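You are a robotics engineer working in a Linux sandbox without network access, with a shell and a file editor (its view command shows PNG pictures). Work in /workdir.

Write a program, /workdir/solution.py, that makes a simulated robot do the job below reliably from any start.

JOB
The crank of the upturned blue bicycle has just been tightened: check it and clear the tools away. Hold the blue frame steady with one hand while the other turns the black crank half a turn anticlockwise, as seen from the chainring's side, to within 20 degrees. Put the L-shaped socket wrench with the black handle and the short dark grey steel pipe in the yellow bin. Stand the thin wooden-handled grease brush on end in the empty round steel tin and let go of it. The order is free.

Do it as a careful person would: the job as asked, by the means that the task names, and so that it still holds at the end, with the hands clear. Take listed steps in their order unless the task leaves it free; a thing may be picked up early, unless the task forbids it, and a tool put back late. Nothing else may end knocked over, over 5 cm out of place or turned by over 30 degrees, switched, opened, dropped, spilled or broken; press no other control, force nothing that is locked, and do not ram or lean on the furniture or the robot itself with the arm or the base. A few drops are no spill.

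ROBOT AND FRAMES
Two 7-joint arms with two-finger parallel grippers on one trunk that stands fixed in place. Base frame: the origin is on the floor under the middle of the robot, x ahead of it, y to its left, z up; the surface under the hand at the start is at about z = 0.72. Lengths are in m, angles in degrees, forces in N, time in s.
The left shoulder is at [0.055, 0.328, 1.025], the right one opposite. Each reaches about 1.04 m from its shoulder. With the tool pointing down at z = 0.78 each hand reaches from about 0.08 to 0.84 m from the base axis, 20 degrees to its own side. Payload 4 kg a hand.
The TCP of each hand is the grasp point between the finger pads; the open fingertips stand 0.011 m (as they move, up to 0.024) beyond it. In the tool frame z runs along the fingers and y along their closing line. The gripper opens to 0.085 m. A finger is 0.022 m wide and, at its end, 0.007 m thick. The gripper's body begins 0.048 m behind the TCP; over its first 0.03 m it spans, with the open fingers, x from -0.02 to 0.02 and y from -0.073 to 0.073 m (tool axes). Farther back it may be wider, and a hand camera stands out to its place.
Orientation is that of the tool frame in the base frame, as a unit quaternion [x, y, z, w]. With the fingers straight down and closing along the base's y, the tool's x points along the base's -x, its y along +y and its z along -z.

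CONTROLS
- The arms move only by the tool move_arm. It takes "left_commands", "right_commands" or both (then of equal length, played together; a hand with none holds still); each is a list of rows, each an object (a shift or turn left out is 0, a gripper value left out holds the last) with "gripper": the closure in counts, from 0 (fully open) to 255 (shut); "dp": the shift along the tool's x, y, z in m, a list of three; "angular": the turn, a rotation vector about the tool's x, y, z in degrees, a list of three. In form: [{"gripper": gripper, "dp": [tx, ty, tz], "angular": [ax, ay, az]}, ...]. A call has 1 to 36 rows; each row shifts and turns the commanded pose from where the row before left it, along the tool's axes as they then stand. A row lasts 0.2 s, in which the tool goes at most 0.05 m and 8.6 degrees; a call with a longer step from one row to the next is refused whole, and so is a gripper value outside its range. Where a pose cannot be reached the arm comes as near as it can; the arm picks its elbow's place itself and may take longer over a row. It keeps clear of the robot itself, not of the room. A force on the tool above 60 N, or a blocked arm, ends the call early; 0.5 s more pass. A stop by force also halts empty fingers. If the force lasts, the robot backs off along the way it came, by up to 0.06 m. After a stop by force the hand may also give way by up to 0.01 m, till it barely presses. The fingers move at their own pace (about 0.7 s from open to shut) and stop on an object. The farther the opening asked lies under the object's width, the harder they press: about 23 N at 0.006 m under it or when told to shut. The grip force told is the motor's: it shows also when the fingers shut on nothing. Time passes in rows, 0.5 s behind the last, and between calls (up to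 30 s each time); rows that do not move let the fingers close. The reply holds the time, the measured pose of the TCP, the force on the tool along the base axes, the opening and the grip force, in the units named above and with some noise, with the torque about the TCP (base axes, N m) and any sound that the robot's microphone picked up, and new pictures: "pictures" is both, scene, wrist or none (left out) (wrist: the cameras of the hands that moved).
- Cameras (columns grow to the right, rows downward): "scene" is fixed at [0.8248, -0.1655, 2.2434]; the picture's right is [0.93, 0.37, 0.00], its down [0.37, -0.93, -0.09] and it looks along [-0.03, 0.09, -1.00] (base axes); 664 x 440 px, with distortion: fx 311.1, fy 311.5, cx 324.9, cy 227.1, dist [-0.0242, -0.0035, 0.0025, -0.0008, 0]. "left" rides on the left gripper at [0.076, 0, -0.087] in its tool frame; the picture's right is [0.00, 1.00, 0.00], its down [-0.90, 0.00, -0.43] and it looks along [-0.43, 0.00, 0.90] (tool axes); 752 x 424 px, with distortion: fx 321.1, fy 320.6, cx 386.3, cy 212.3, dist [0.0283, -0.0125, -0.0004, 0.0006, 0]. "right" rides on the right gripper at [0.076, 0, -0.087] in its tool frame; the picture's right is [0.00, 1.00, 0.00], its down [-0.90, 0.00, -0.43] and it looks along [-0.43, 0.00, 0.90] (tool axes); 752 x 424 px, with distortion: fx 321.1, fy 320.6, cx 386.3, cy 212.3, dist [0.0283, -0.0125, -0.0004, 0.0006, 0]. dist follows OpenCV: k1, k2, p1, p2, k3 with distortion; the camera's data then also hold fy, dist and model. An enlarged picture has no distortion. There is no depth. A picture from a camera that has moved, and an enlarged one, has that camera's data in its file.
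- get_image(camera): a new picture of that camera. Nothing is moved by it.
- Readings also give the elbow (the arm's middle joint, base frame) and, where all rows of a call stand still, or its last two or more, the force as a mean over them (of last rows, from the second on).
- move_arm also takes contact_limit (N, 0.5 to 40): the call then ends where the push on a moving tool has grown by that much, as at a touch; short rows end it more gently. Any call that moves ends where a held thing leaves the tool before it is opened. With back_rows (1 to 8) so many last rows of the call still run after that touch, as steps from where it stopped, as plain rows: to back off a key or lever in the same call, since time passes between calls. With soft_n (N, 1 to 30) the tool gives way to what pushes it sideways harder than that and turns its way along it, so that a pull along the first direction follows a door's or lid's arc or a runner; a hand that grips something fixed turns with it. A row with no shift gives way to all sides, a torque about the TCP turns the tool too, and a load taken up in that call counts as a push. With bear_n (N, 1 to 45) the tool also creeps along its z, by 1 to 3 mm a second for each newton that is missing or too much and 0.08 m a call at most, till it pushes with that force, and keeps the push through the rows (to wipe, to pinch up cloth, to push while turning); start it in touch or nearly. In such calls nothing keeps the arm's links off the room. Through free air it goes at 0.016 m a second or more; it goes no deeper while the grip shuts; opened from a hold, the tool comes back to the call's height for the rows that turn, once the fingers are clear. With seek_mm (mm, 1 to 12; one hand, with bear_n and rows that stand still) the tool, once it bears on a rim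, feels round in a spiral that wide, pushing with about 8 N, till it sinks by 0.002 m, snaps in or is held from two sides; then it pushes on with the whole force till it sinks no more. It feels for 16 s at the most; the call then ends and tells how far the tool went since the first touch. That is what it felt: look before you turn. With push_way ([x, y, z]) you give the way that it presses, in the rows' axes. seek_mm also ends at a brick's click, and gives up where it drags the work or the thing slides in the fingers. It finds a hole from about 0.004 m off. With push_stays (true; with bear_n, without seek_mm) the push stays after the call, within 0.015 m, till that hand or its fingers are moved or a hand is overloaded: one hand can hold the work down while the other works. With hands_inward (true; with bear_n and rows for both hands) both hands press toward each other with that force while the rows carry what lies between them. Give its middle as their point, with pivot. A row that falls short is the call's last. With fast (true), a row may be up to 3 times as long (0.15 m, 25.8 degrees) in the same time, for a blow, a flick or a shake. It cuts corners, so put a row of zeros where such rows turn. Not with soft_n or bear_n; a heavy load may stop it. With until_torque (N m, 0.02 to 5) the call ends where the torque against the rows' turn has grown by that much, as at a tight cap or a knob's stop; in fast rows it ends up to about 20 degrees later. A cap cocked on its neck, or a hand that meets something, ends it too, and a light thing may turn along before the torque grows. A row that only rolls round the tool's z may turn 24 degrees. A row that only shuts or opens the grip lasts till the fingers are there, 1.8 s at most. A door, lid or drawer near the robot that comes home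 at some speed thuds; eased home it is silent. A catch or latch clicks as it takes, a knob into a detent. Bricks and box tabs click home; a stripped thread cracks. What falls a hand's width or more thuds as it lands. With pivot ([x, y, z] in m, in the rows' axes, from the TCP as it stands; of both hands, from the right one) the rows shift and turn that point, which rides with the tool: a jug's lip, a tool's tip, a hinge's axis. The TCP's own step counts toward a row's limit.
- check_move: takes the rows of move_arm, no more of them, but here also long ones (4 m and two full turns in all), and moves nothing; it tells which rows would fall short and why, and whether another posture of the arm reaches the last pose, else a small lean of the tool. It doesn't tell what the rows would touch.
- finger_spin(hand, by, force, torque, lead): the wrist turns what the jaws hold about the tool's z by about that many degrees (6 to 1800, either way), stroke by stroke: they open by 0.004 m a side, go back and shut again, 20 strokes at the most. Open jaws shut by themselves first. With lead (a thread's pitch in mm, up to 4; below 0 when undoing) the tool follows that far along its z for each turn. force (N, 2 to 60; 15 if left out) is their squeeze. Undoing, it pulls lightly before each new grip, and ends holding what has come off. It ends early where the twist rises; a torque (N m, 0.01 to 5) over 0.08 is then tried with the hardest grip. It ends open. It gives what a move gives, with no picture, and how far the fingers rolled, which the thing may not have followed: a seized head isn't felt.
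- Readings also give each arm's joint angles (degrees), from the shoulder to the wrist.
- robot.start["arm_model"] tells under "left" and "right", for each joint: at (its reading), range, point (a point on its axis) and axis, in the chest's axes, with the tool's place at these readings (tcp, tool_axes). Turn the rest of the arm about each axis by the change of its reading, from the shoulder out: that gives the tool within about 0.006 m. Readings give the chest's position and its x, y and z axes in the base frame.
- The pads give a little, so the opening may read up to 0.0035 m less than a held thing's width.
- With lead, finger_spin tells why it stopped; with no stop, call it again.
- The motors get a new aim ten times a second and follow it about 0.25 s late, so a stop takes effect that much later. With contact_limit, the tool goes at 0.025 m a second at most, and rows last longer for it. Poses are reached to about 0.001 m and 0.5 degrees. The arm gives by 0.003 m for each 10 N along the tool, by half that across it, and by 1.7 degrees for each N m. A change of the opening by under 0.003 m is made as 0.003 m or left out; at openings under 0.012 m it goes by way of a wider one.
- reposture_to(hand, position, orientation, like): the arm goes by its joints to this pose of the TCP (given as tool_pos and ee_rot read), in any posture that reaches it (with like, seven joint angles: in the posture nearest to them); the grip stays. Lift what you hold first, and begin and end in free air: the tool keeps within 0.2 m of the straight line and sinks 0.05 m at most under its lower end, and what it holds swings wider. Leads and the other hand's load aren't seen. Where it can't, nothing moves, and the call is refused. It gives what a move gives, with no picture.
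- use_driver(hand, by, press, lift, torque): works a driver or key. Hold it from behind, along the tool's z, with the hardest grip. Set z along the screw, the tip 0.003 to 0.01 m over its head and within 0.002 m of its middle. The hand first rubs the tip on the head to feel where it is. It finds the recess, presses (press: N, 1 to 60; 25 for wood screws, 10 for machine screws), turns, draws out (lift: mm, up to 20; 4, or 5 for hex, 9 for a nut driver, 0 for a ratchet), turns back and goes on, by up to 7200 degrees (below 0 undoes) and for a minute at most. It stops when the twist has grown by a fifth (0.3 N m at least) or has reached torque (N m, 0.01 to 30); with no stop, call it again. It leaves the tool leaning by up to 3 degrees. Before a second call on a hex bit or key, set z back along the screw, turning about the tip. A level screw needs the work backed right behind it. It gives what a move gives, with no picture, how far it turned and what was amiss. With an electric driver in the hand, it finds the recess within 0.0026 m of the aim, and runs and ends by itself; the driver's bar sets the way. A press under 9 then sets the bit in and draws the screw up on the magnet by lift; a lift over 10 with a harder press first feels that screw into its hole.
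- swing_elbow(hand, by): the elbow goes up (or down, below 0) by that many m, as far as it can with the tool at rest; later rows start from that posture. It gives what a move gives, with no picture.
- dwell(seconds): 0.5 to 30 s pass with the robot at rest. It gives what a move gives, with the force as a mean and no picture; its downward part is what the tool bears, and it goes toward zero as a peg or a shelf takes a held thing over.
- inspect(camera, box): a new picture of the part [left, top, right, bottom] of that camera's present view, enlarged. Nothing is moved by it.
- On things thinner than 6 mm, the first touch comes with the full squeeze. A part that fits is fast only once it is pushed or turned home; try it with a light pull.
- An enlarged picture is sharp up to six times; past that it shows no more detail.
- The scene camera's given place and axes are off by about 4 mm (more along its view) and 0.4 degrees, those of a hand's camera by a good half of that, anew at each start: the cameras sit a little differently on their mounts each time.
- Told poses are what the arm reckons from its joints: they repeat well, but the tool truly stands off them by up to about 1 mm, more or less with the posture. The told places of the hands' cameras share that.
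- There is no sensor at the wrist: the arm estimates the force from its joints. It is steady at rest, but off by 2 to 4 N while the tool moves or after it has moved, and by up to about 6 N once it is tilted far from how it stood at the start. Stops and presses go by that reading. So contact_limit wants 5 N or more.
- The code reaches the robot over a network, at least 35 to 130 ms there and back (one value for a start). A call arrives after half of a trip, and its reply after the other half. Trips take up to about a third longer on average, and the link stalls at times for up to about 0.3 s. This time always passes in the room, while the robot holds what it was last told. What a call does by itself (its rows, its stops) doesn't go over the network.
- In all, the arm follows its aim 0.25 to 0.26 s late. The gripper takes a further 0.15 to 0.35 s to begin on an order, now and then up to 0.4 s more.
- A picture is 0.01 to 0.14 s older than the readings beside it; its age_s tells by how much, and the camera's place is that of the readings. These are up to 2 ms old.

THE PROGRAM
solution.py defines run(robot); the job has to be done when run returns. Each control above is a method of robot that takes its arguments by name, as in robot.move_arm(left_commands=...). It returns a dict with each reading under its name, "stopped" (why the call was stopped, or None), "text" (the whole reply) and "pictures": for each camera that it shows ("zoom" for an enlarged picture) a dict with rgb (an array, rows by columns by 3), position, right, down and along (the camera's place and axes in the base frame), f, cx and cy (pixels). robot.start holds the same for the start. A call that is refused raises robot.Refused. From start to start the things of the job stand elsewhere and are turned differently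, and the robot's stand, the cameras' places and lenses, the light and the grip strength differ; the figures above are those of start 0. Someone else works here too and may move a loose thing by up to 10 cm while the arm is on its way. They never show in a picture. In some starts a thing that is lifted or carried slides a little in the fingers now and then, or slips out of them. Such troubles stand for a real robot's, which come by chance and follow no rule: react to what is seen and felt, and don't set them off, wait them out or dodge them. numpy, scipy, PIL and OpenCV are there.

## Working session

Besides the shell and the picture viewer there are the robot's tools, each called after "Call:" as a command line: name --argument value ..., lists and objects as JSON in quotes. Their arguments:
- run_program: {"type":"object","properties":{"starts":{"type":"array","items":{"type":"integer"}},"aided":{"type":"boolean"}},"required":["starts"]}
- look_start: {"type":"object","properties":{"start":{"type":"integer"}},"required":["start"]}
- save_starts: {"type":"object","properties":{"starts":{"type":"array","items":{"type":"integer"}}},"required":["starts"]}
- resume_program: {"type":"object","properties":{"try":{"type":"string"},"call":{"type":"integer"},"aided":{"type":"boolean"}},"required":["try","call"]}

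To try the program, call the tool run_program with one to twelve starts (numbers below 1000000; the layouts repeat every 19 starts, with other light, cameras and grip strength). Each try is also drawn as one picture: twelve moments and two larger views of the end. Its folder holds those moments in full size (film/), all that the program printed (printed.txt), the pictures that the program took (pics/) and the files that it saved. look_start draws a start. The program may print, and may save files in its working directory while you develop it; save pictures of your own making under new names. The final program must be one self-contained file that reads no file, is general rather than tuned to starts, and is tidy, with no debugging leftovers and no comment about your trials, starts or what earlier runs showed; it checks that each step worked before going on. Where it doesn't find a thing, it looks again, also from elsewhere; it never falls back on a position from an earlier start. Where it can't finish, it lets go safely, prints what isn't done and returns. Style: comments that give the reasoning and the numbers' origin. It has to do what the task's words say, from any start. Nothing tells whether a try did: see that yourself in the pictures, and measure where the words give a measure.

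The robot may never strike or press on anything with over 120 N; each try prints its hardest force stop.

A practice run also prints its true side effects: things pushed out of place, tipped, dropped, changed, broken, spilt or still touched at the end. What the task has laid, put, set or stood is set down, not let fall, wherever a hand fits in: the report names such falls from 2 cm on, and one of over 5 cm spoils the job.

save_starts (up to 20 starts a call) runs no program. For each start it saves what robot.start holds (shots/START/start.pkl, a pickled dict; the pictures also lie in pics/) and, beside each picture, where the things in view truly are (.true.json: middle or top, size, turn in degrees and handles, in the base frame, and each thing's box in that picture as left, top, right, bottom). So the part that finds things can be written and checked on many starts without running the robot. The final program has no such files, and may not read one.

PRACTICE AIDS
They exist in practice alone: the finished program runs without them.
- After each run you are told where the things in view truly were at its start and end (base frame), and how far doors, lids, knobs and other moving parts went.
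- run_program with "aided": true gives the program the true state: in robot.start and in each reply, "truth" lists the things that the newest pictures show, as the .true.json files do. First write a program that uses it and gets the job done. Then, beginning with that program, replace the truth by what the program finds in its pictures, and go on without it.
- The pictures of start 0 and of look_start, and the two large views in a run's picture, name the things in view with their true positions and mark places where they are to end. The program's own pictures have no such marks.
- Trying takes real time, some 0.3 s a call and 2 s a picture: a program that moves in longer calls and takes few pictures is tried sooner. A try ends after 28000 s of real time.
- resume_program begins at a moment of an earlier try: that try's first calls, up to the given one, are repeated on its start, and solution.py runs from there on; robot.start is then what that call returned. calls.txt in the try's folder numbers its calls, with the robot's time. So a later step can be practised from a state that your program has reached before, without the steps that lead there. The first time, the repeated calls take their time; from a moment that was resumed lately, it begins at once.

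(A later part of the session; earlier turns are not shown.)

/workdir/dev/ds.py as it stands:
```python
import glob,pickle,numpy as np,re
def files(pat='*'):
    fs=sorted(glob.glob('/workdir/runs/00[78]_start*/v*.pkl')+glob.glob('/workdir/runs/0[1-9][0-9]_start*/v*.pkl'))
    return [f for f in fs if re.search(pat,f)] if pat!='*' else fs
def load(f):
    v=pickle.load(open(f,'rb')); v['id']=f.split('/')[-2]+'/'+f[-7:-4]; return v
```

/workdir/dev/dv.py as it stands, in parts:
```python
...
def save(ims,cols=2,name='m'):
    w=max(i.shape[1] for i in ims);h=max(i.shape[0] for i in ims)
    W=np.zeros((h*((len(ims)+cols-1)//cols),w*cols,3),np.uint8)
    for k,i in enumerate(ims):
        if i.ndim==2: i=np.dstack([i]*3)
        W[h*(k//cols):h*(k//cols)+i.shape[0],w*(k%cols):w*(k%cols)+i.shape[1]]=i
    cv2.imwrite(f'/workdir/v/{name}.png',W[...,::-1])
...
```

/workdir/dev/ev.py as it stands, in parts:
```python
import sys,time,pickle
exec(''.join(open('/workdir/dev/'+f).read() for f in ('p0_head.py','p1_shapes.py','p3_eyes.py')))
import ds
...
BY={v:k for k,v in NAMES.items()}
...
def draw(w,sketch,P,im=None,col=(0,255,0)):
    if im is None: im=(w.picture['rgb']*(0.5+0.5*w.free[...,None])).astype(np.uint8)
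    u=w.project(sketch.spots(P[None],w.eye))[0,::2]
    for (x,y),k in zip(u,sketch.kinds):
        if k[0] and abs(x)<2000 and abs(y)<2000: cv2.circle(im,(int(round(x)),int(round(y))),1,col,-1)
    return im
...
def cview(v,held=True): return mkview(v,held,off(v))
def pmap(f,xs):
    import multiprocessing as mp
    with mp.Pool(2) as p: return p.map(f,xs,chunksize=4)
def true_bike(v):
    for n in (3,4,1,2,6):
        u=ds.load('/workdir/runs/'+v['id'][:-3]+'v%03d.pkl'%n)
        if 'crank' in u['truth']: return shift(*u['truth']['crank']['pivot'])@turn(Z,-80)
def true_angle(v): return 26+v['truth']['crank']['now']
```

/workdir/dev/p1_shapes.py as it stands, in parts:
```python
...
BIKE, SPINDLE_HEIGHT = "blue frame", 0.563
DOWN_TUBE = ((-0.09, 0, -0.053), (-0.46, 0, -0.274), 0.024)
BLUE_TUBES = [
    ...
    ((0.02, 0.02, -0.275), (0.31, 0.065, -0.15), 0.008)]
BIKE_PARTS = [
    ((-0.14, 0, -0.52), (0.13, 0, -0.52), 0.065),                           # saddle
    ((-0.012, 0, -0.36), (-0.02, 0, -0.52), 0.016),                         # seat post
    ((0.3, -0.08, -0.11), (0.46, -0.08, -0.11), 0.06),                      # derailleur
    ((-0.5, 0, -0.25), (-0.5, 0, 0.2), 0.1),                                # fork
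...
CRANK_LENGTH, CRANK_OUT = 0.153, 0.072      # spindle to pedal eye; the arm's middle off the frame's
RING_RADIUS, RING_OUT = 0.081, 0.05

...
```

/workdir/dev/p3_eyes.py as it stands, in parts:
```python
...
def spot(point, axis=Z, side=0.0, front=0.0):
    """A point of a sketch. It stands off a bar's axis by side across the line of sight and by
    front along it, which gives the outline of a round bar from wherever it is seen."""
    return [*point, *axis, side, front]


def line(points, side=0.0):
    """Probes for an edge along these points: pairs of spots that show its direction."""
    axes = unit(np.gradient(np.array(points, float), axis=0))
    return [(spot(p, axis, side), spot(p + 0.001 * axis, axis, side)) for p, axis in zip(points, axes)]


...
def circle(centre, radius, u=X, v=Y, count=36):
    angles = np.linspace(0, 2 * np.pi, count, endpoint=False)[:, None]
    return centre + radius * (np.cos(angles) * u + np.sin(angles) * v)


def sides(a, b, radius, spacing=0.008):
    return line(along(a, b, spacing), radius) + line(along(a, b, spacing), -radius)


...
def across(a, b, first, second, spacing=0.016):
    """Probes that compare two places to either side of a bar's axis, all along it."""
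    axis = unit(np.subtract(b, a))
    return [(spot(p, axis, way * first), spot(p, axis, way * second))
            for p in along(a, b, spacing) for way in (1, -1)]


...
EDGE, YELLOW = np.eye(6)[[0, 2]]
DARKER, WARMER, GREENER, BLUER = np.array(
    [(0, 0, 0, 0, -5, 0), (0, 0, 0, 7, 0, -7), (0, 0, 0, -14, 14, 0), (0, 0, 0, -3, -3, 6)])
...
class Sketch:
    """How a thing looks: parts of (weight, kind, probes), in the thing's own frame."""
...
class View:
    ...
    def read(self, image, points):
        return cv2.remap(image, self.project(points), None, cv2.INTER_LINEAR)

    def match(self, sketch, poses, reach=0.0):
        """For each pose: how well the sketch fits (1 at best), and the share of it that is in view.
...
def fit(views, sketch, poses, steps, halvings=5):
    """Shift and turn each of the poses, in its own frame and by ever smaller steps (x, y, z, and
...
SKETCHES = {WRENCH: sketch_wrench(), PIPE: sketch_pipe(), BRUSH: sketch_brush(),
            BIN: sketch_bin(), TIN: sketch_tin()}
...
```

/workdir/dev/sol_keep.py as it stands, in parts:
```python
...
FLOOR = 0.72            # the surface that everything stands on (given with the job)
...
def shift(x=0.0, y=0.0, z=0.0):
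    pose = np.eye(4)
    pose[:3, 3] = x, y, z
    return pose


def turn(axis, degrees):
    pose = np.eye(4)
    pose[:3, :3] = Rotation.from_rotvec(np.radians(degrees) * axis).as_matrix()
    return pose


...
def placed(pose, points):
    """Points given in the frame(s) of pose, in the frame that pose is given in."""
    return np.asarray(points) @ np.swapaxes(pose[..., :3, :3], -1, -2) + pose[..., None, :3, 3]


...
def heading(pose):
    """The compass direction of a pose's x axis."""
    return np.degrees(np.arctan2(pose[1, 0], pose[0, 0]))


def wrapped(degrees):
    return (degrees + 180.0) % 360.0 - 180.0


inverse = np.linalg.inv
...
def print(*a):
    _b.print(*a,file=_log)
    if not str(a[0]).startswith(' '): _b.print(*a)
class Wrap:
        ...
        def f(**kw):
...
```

```bash
cd /workdir/dev; python3 - <<'E'
import re
s=open('p1_shapes.py').read()
a=s.index('DOWN_TUBE = (('); b=s.index('BIKE_PARTS = [')
s=s[:a]+'''DOWN_TUBE = ((-0.09, -0.004, -0.053), (-0.44, -0.012, -0.259), 0.025)
BLUE_TUBES = [
    DOWN_TUBE,
    ((-0.004, 0, -0.09), (-0.01, 0, -0.35), 0.015),                         # seat tube
    ((-0.26, 0, -0.333), (-0.02, 0, -0.267), 0.019),                        # top tube, up to its bend
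    ((0.089, -0.047, -0.032), (0.309, -0.052, -0.122), 0.012),              # chain stays
    ((0.091, 0.051, -0.028), (0.308, 0.089, -0.126), 0.012),
    ((0.019, -0.018, -0.263), (0.306, -0.067, -0.131), 0.008),              # seat stays
    ((0.02, 0.037, -0.266), (0.302, 0.087, -0.121), 0.008)]
'''+s[b:]
s=s.replace('''BIKE_PARTS = [
''','''BIKE_PARTS = [
    ((-0.46, 0, -0.342), (-0.26, 0, -0.33), 0.02),                          # rest of the top tube
    ((-0.46, 0, -0.24), (-0.485, 0, -0.37), 0.025),                         # head tube
''')
open('p1_shapes.py','w').write(s)
E
cat >> p3_eyes.py <<'E'


def radial(centre, first, second, u=X, v=Y, count=24):
    """Probes that compare two circles about one centre."""
    return [(spot(a), spot(b)) for a, b in zip(*[circle(centre, r, u, v, count) for r in (first, second)])]


def sketch_frame():
    ring, bolt = -RING_OUT * Y, -0.078 * Y
    return Sketch((4, EDGE, [probe for tube in BLUE_TUBES for probe in sides(*tube, 0.02)]),
                  (3, BLUER, [probe for a, b, radius in BLUE_TUBES
                              for probe in across(a, b, 0, radius + 0.015, 0.04)]),
                  (3, EDGE, line(circle(ring, RING_RADIUS, X, Z))),
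                  (1.5, DARKER, radial(ring, RING_RADIUS - 0.008, RING_RADIUS + 0.008, X, Z)),
                  (1, EDGE, line(circle(bolt, 0.0075, X, Z, 12))), (0.5, DARKER / 3, radial(bolt, 0.011, 0.003, X, Z, 8)))


def sketch_crank():
    """The crank pointing along x: its arm, the pedal's eye, and the chainring's five bright bolts."""
    arm = (0.03, -CRANK_OUT, 0), (CRANK_LENGTH - 0.015, -CRANK_OUT, 0), 0.0105
    eye = np.array([CRANK_LENGTH, -0.0815, 0])
    bolts = [placed(turn(Y, -19.5 - 72 * k), [(0.072, -0.055, 0)])[0] for k in range(5)]
    return Sketch((3, EDGE, sides(*arm)), (1.5, EDGE, line(circle(eye, 0.0155, X, Z, 16))),
                  (2, DARKER / 2, across((RING_RADIUS, -CRANK_OUT, 0), arm[1], 0.007, 0.016)),
                  (1.5, DARKER / 2, [probe for bolt in bolts for probe in radial(bolt, 0.006, 0, X, Z, 4)]))


SKETCHES[BIKE] = sketch_frame()
CRANK = sketch_crank()


def likeliest(views, sketch, poses, reach, count):
    scores = np.concatenate([np.mean([view.match(sketch, part, reach)[0] for view in views], axis=0)
                             for part in np.array_split(np.array(poses), 1 + len(poses) // 500)])
    return [poses[k] for k in np.argsort(-scores)[:count]]


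def find_frame(views):
    """The bicycle's pose, anywhere before the robot with the chainring toward it, or None."""
    poses = [shift(x, y, FLOOR + SPINDLE_HEIGHT) @ turned for turned in (turn(Z, yaw) for yaw in range(-125, -50, 6))
             for x in np.arange(0.7, 1.25, 0.03) for y in np.arange(-0.36, 0.4, 0.03)]
    poses = likeliest(views, SKETCHES[BIKE], poses, 0.02, 16)
    return fit(views, SKETCHES[BIKE], poses, (0.012, 0.012, 0, 0, 0, 2))


def find_crank(views, bike):
    bike, score, share = fit(views, SKETCHES[BIKE], [bike], (0.004, 0.004, 0.004, 0, 0, 1), 4)
    poses = likeliest(views, CRANK, [bike @ turn(Y, -angle) for angle in range(0, 360, 3)], 0.003, 6)
    crank, s2, h2 = fit(views, CRANK, poses, (0.0001, 0, 0, 0, 1.5, 0), 3)
    x, _, z = (inverse(bike) @ crank)[:3, 0]
    return bike, np.degrees(np.arctan2(z, x)), score, share, s2, h2
E
cat > e11.py <<'E'
from ev import *
import glob
def one(d):
    V=[ds.load(d+'/v%03d.pkl'%n) for n in range(1,8)]; W=[cview(v) for v in V]; B=true_bike(V[0]); t=time.process_time()
    P,sc,sh=find_frame(W[:2]); t=time.process_time()-t
    def e(P): D=inverse(B)@P; return '%5.1f %5.1f %5.1f %4.1f'%(*D[:3,3]*1000,heading(D))
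    o='%s %.1fs %s %.2f %.2f'%(d[-7:],t,e(P),sc,sh)
    for k in (2,5):
        P,a,*s=find_crank(W[k:k+2],P); o+=' | %s a%5.1f %s'%(e(P),wrapped(a-true_angle(V[k])),np.round(s,2))
    return o
D=sorted({f[:-9] for f in ds.files()})
print('\n'.join(pmap(one,D)))
E
time python3 e11.py
```

```text
_start1 3.3s   1.4  -2.7   0.0  0.3 0.57 0.98 |  -3.1  -4.7   0.0  0.1 a  1.5 [0.57 0.87 0.49 0.85] |  -3.1  -4.7   0.0  0.0 a  1.0 [0.54 0.87 0.54 0.99]
_start6 3.3s   1.9  -0.6   0.0 -0.5 0.56 0.98 |   0.3  -2.1   1.5 -0.9 a  0.8 [0.59 0.85 0.56 0.78] |   0.3  -2.1   1.5 -0.6 a -0.1 [0.57 0.85 0.54 0.98]
_start8 3.5s   0.9   2.7   0.0 -0.8 0.60 0.98 |   1.3  -3.2   2.0  0.2 a  1.1 [0.61 0.85 0.53 0.83] |   1.3  -3.2   2.0 -0.1 a -0.2 [0.59 0.86 0.55 0.98]
_start0 3.3s  -3.4   2.5   0.0 -0.3 0.58 0.99 |  -2.4  -1.4   0.5  0.6 a  0.8 [0.61 0.86 0.53 0.85] |  -1.9  -1.4   0.5 -0.1 a  0.2 [0.59 0.86 0.57 0.98]
start10 3.3s   2.2  -1.3   0.0 -0.0 0.62 0.98 |   1.6  -2.8  -0.5 -0.4 a  0.8 [0.6  0.87 0.55 0.86] |   1.6  -2.8  -0.5 -0.5 a  0.9 [0.56 0.87 0.57 0.99]
_start2 3.2s  -1.0  -1.9   0.0 -0.3 0.56 0.98 |   0.0  -2.9   3.0  0.1 a  1.1 [0.56 0.84 0.5  0.77] |  -0.5  -4.4   4.5  0.1 a  1.2 [0.59 0.84 0.56 0.97]
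_start3 3.6s  -2.0  -1.3   0.0  0.4 0.60 0.98 |  -1.0  -3.3   0.5 -0.6 a  1.1 [0.59 0.86 0.54 0.84] |  -1.0  -3.3   1.0 -0.8 a -0.2 [0.59 0.85 0.57 0.98]
_start4 3.2s  -3.2  -1.4   0.0 -0.0 0.57 0.98 |  -2.1  -3.3   0.0 -0.1 a  1.1 [0.59 0.86 0.52 0.84] |  -2.1  -3.3   0.5 -0.3 a  1.3 [0.57 0.86 0.56 0.99]
_start5 3.4s   3.2  -1.0   0.0 -0.0 0.60 0.99 |   2.2  -2.0  -1.0 -1.3 a  1.1 [0.6  0.87 0.48 0.86] |   2.2  -2.5  -0.5 -1.3 a  0.5 [0.59 0.87 0.57 0.99]
_start7 3.3s  -0.7  -2.2   0.0  0.1 0.60 0.98 |  -1.7  -2.1  -1.0 -0.4 a  1.5 [0.57 0.86 0.55 0.84] |  -0.7  -3.6   0.5 -0.9 a  0.3 [0.57 0.86 0.57 0.98]
_start9 3.4s   0.2  -2.5   0.0 -0.3 0.60 0.99 |  -0.3  -3.0   0.5 -0.9 a  1.1 [0.57 0.87 0.51 0.84] |  -0.3  -3.0   0.5 -0.8 a  0.3 [0.56 0.88 0.57 0.99]
start11 3.4s  -0.9   1.7   0.0 -0.1 0.59 0.98 |   0.1  -2.3   1.5 -0.1 a  0.8 [0.6  0.85 0.58 0.78] |   0.6  -2.3   1.5 -0.9 a  0.2 [0.58 0.85 0.57 0.98]
start12 3.5s  -1.0  -0.9   0.0  0.4 0.60 0.98 |   0.5  -2.9  -0.5 -0.6 a  1.1 [0.58 0.86 0.52 0.85] |   0.5  -3.4   0.0 -0.9 a -0.2 [0.58 0.86 0.57 0.99]
start13 3.3s  -2.4  -5.1   0.0  0.1 0.64 0.98 |  -2.4  -3.6  -0.5  0.4 a  1.1 [0.58 0.87 0.56 0.84] |  -2.4  -3.6   0.0  0.4 a  1.1 [0.57 0.86 0.57 0.98]
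start14 3.4s  -3.0  -1.0   0.0  0.5 0.57 0.98 |  -0.9  -2.5   1.5 -0.0 a  0.8 [0.6  0.85 0.53 0.83] |  -0.9  -2.0   1.5 -0.1 a  0.4 [0.59 0.85 0.56 0.98]
start15 3.3s  -1.4  -2.1   0.0  0.4 0.52 0.98 |  -0.9  -2.6   3.5 -0.3 a  0.8 [0.59 0.85 0.56 0.78] |  -0.9  -3.1   3.5 -0.1 a  0.0 [0.57 0.85 0.55 0.98]
start16 3.4s  -2.2  -0.5   0.0 -0.1 0.59 0.97 |  -0.2  -3.0   0.5 -0.9 a  0.8 [0.58 0.87 0.51 0.86] |  -0.7  -3.0   0.5 -0.7 a  0.2 [0.58 0.87 0.58 0.99]
start17 3.4s  -1.0  -0.1   0.0 -0.4 0.55 0.98 |  -3.0  -3.1   3.0  0.5 a  0.8 [0.57 0.85 0.55 0.81] |  -2.0  -2.1   2.5  0.2 a  0.9 [0.52 0.85 0.57 0.98]
start18 3.3s   1.7   1.8   0.0 -0.6 0.59 0.99 |   1.1  -2.2   1.5 -0.9 a  0.8 [0.59 0.87 0.52 0.85] |   1.1  -2.2   1.5 -0.4 a  1.0 [0.58 0.87 0.55 0.98]
start28 3.4s  -0.5  -1.3   0.0  0.2 0.58 0.98 |   1.0  -3.3  -1.0 -0.9 a  1.1 [0.56 0.87 0.46 0.84] |   1.0  -4.3   0.5 -1.1 a  0.1 [0.58 0.86 0.57 0.99]
start34 3.4s  -1.1  -3.4   0.0 -0.3 0.59 0.99 |  -1.6  -2.9  -1.0  0.1 a  1.1 [0.59 0.87 0.52 0.86] |  -0.6  -1.9  -1.0 -0.8 a -0.1 [0.56 0.87 0.58 0.99]
start36 3.4s  -1.3   0.7   0.0  0.5 0.56 0.99 |  -0.3  -1.3   0.0  0.1 a  1.5 [0.57 0.86 0.54 0.82] |   0.2  -2.3   1.0 -0.2 a  0.5 [0.56 0.86 0.58 0.98]
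start41 3.2s  -2.6   0.9   0.0 -0.1 0.56 0.98 |  -2.0  -2.6   2.5  0.7 a  0.8 [0.59 0.86 0.55 0.84] |  -2.0  -2.6   2.5  1.1 a  1.1 [0.56 0.86 0.51 0.98]
start48 3.2s   1.4   2.3   0.0 -0.3 0.56 0.98 |   1.4  -2.2   2.5 -0.0 a  0.8 [0.58 0.85 0.54 0.84] |   1.4  -2.2   2.5 -0.0 a  0.1 [0.57 0.85 0.54 0.98]
start51 3.3s  -3.4  -1.3   0.0  0.2 0.59 0.99 |  -1.8  -2.8   1.5  0.4 a  0.8 [0.58 0.86 0.55 0.82] |  -1.8  -2.8   1.5  0.6 a -0.2 [0.56 0.86 0.56 0.98]
start54 3.2s   0.6   2.0   0.0 -0.0 0.56 0.98 |   1.6  -2.0   2.0 -0.1 a  0.8 [0.58 0.86 0.55 0.84] |   1.1  -2.0   2.5  0.5 a -0.1 [0.57 0.86 0.55 0.98]
start75 3.3s  -2.0  -2.4   0.0  0.2 0.57 0.99 |  -2.0  -2.9   0.5 -0.0 a  1.5 [0.58 0.86 0.55 0.8 ] |  -2.0  -2.9   1.0 -0.5 a  0.3 [0.56 0.85 0.58 0.98]
start76 3.3s   0.0  -2.1   0.0 -0.0 0.59 0.99 |   0.0  -3.1   0.5 -0.0 a  0.8 [0.58 0.85 0.57 0.82] |   0.0  -3.1   0.5 -0.8 a  1.0 [0.57 0.86 0.54 0.98]
start81 3.4s  -3.8   1.5   0.0  0.4 0.56 0.98 |  -1.3  -2.5   2.5  0.4 a  0.8 [0.58 0.86 0.56 0.84] |  -1.3  -3.0   3.0  1.0 a  1.2 [0.54 0.86 0.51 0.98]
start88 3.3s   0.1   2.8   0.0 -0.6 0.59 0.97 |  -0.9  -1.2   0.0 -0.4 a  1.5 [0.55 0.87 0.55 0.84] |   0.1  -2.7   2.0  0.1 a  0.2 [0.55 0.86 0.54 0.98]
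start95 3.4s  -0.1   3.1   0.0 -0.4 0.58 0.98 |   1.4  -1.9   1.5 -0.0 a  0.8 [0.61 0.85 0.57 0.8 ] |   1.4  -1.9   1.5  0.1 a  1.0 [0.58 0.85 0.51 0.98]
real	1m4.354s
user	1m52.268s
sys	0m10.985s
```

```bash
cd /workdir/dev; sed -i 's/RING_RADIUS, RING_OUT = 0.081, 0.05$/RING_RADIUS, RING_OUT = 0.081, 0.0525/' p1_shapes.py; cat > /tmp/a.py <<'E'
import sys; sys.path.insert(0,'/workdir/dev')
from ev import *
import collections
G=collections.defaultdict(list)
for f in ds.files('01[05]_'):
    v=ds.load(f); G[v['tag'],v['held']].append(f)
ims=[]
for k,fs in G.items():
    print(k,len(fs))
    if k[1] and k[0].startswith('check_hold') or k[1] and k[0].startswith('take') or k[1] and k[0].startswith('carry'):
        for f in fs[1::7][:3]:
            v=ds.load(f); w=cview(v,False); th=BY[v['held']]
            ims.append(cv2.resize(draw(w,SKETCHES[th],v['hand']@v['hold'],w.picture['rgb'].copy()),None,fx=0.6,fy=0.6,interpolation=cv2.INTER_AREA))
save(ims,3)
E
python3 /tmp/a.py
```

```text
('find_bike<run', None) 40
('read_crank<turn_crank', None) 80
('hold_frame<turn_crank', None) 20
('look_down<search', None) 20
('watch<take', None) 130
('take<clear_away', 'socket wrench') 20
('carry<lay_in_bin', 'socket wrench') 20
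('watch<carry', 'socket wrench') 20
('lay_in_bin<clear_away', 'socket wrench') 20
('look_down<clear_away', None) 60
('take<clear_away', 'steel pipe') 20
('carry<lay_in_bin', 'steel pipe') 21
('watch<carry', 'steel pipe') 21
('lay_in_bin<clear_away', 'steel pipe') 20
('take<clear_away', 'grease brush') 21
('look_down<stand_in_tin', 'grease brush') 20
('carry<stand_in_tin', 'grease brush') 20
('watch<carry', 'grease brush') 20
('stand_in_tin<clear_away', 'grease brush') 20
('stand_in_tin<clear_away', None) 20
('look_down<locate', None) 1
('look_down<run', None) 120
```

View /workdir/v/m.png

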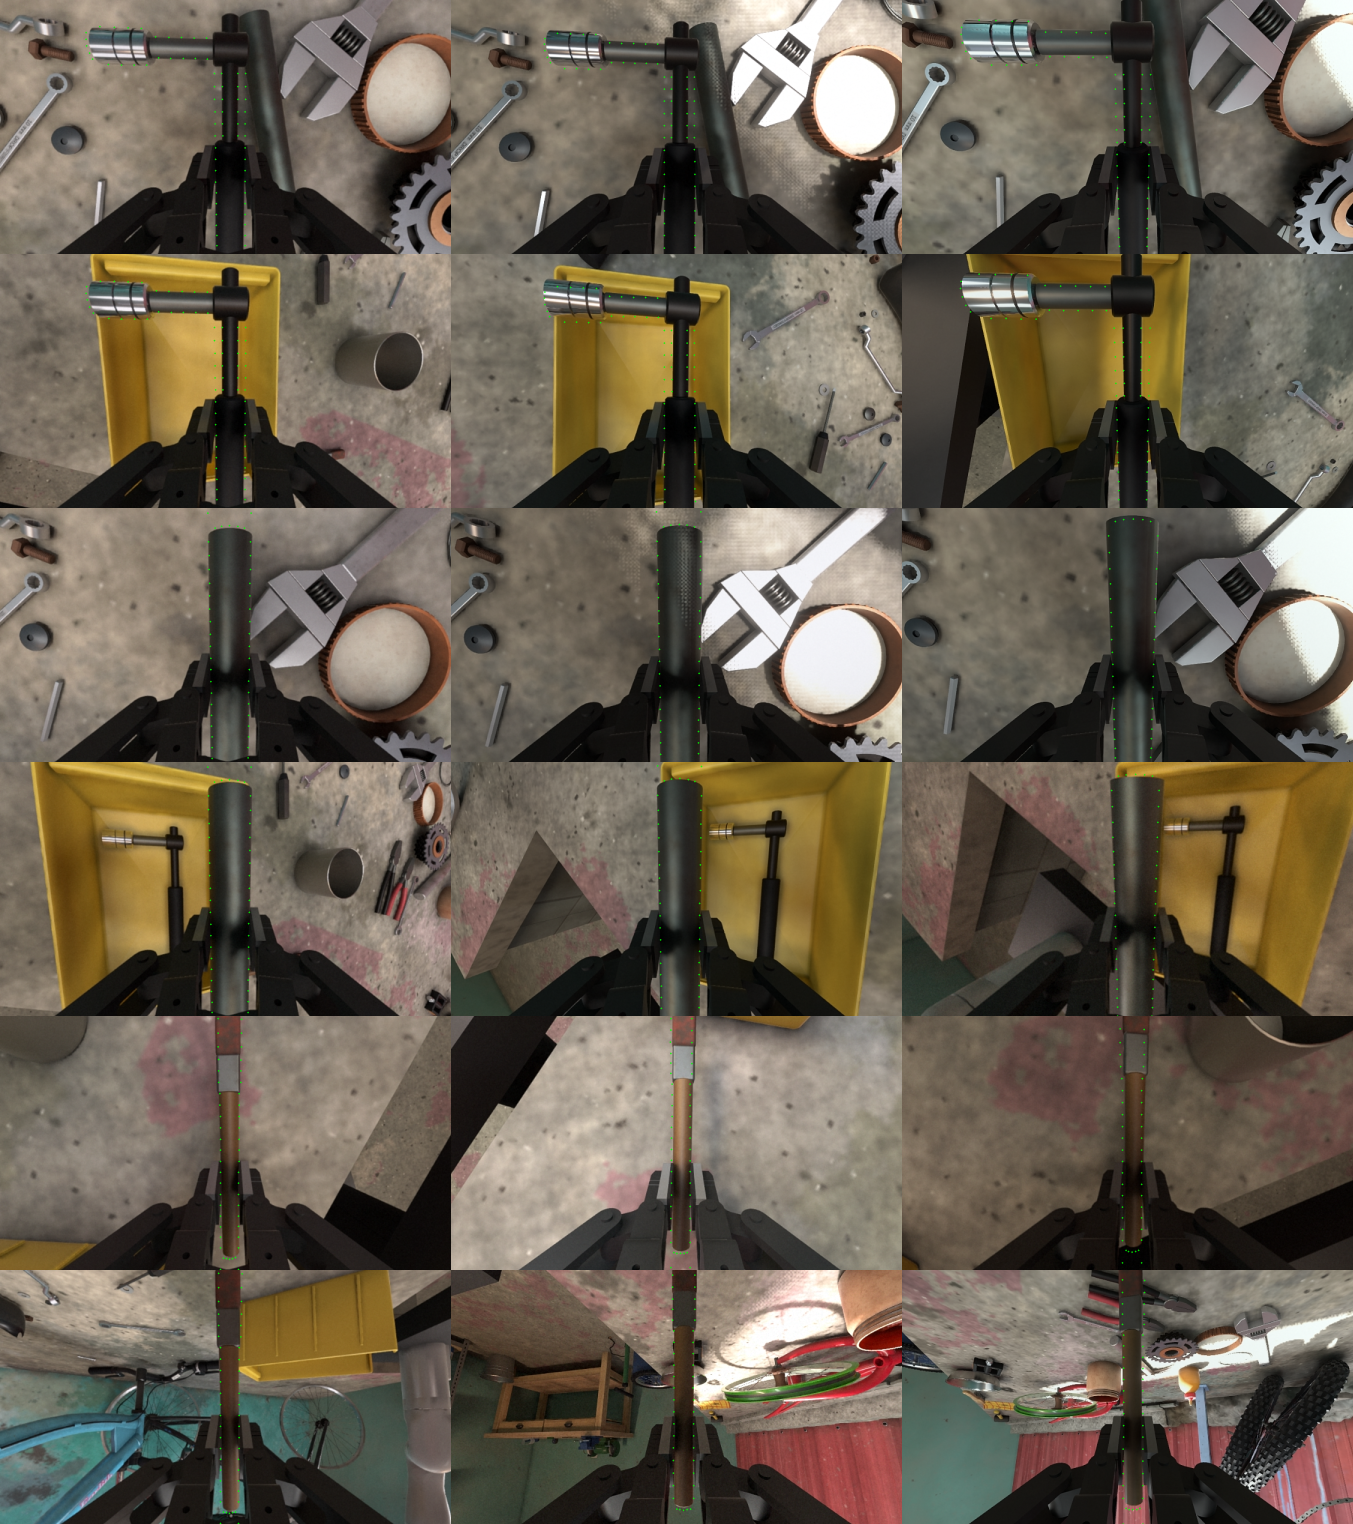

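```bash
cd /workdir/dev; grep -c get_ ../runs/015_start34/log.txt; grep -n -B3 -A12 "left the" ../runs/010_start17/log.txt | cut -c1-260 | head -50; cat > /tmp/a.py <<'E'
import sys; sys.path.insert(0,'/workdir/dev')
from ev import *
import glob
ims=[]
for d in sorted(glob.glob('/workdir/runs/015*'))[:5]:
    V=[ds.load(f) for f in sorted(glob.glob(d+'/v*.pkl'))]
    L=[v for v in V if v['tag']=='look_down<clear_away']
    for v in L[1:]+V[-2:]:
        ims.append(cv2.resize(v['pic']['rgb'][:,100:660],None,fx=0.62,fy=0.62,interpolation=cv2.INTER_AREA))
    print([(n,t['centre'],t['tilt'],t['yaw']) for n,t in V[-1]['truth'].items() if n in('grease brush','open tin')])
save(ims,4)
E
python3 /tmp/a.py
```

```text
0
125-   #115 t=265 move r n=4 [0.4122, -0.1278, 0.788] q -2 57 -46 91 28 67 132 F [-1.5, 0.7, -2.3] o 0.0128 22.8 
126-  view 25 take<clear_away | wrench [0.362, 0.297, 0.734] y-25 t90 | bin [0.372, 0.31, 0.782] y-116 t0 | pipe [0.397, 0.36, 0.736] y-25 t90 | brush [0.369, -0.129, 0.767] y-178 t4 | tin [0.559, -0.114, 0.757] y12 t0
127-   HOLD grease brush off [-0.2 -0.9  0.1] z [0.759, 0.775] expected [np.float64(0.758), np.float64(0.775)]
128:   #117 t=266 move r n=5 [0.4506, -0.1262, 0.9055] q -3 50 -50 78 23 85 136 F [-1.7, -0.1, -1.5] o 0.0 17.5 stopped in row 5 (right hand): the held thing left the tool; the commanded pose is now the measured one ('heard', 'thud')
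129:Trying again: the grease brush left the fingers.
130-   #118 t=268 move r n=1 [0.4509, -0.1262, 0.9059] q -2 50 -50 77 23 85 136 F [-1.0, 0.1, -0.9] o 0.0848 0.0 
131-   #119 t=270 move r n=1 [0.4497, -0.126, 0.9444] q -3 48 -51 74 21 90 136 F [-0.6, -0.5, -0.3] o 0.0848 0.1 
132-   #120 t=273 repo r n=0 [0.4309, -0.1308, 0.9869] q 6 32 -36 81 16 85 85 F [-1.4, -0.5, 0.2] o 0.0848 0.0 
133-   #121 t=277 repo r n=0 [0.4105, -0.1346, 1.0292] q 17 18 -20 90 10 78 32 F [-0.9, -0.7, 0.4] o 0.0848 0.0 
134-   #122 t=280 repo r n=0 [0.3902, -0.1393, 1.0711] q 26 4 -7 98 4 69 -22 F [-0.1, -1.6, -1.2] o 0.0848 0.1 
135-  view 26 look_down<locate | wrench [0.362, 0.297, 0.734] y-25 t90 | bin [0.372, 0.31, 0.782] y-116 t0 | pipe [0.397, 0.36, 0.736] y-25 t90 | brush [0.424, -0.21, 0.727] y-155 t177 | tin [0.559, -0.114, 0.757] y12 t0
136-  plan grease brush place_in_tin right 1.07 [[0.927, -0.0, 0.375], [0.023, 0.0, 0.032]]
137-   #124 t=282 move r n=1 [0.3904, -0.1393, 1.0711] q 26 4 -7 98 4 69 -22 F [-0.2, -1.8, -1.2] o 0.0248 0.1 
138-   #125 t=286 repo r n=0 [0.4235, -0.1526, 1.0294] q 33 19 14 87 -8 82 -64 F [-3.0, 1.4, 0.9] o 0.0248 0.2 
139-   #126 t=288 repo r n=0 [0.4557, -0.1663, 0.9865] q 40 34 35 78 -18 91 -108 F [-1.3, 0.6, 0.8] o 0.0248 0.1 
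140-   #127 t=291 repo r n=0 [0.4882, -0.1807, 0.944] q 46 49 56 71 -29 98 -149 F [-1.5, -1.1, 0.0] o 0.0248 0.1 
141-   #128 t=293 move r n=2 [0.4887, -0.1799, 0.9057] q 47 52 55 75 -30 93 -148 F [-0.3, 0.2, 0.0] o 0.0248 0.1 
[('grease brush', [0.427, -0.452, 0.807], 81, 72.0), ('open tin', [0.436, -0.42, 0.757], 0, -119.0)]
[('grease brush', [0.363, -0.395, 0.807], 80, 75.0), ('open tin', [0.376, -0.364, 0.757], 0, 177.0)]
[('grease brush', [0.558, -0.078, 0.807], 81, -79.0), ('open tin', [0.559, -0.112, 0.757], 0, 11.0)]
[('grease brush', [0.409, -0.383, 0.807], 80, 60.0), ('open tin', [0.425, -0.354, 0.757], 0, -160.0)]
[('grease brush', [0.425, -0.456, 0.807], 79, 72.0), ('open tin', [0.435, -0.423, 0.757], 0, 24.0)]
```

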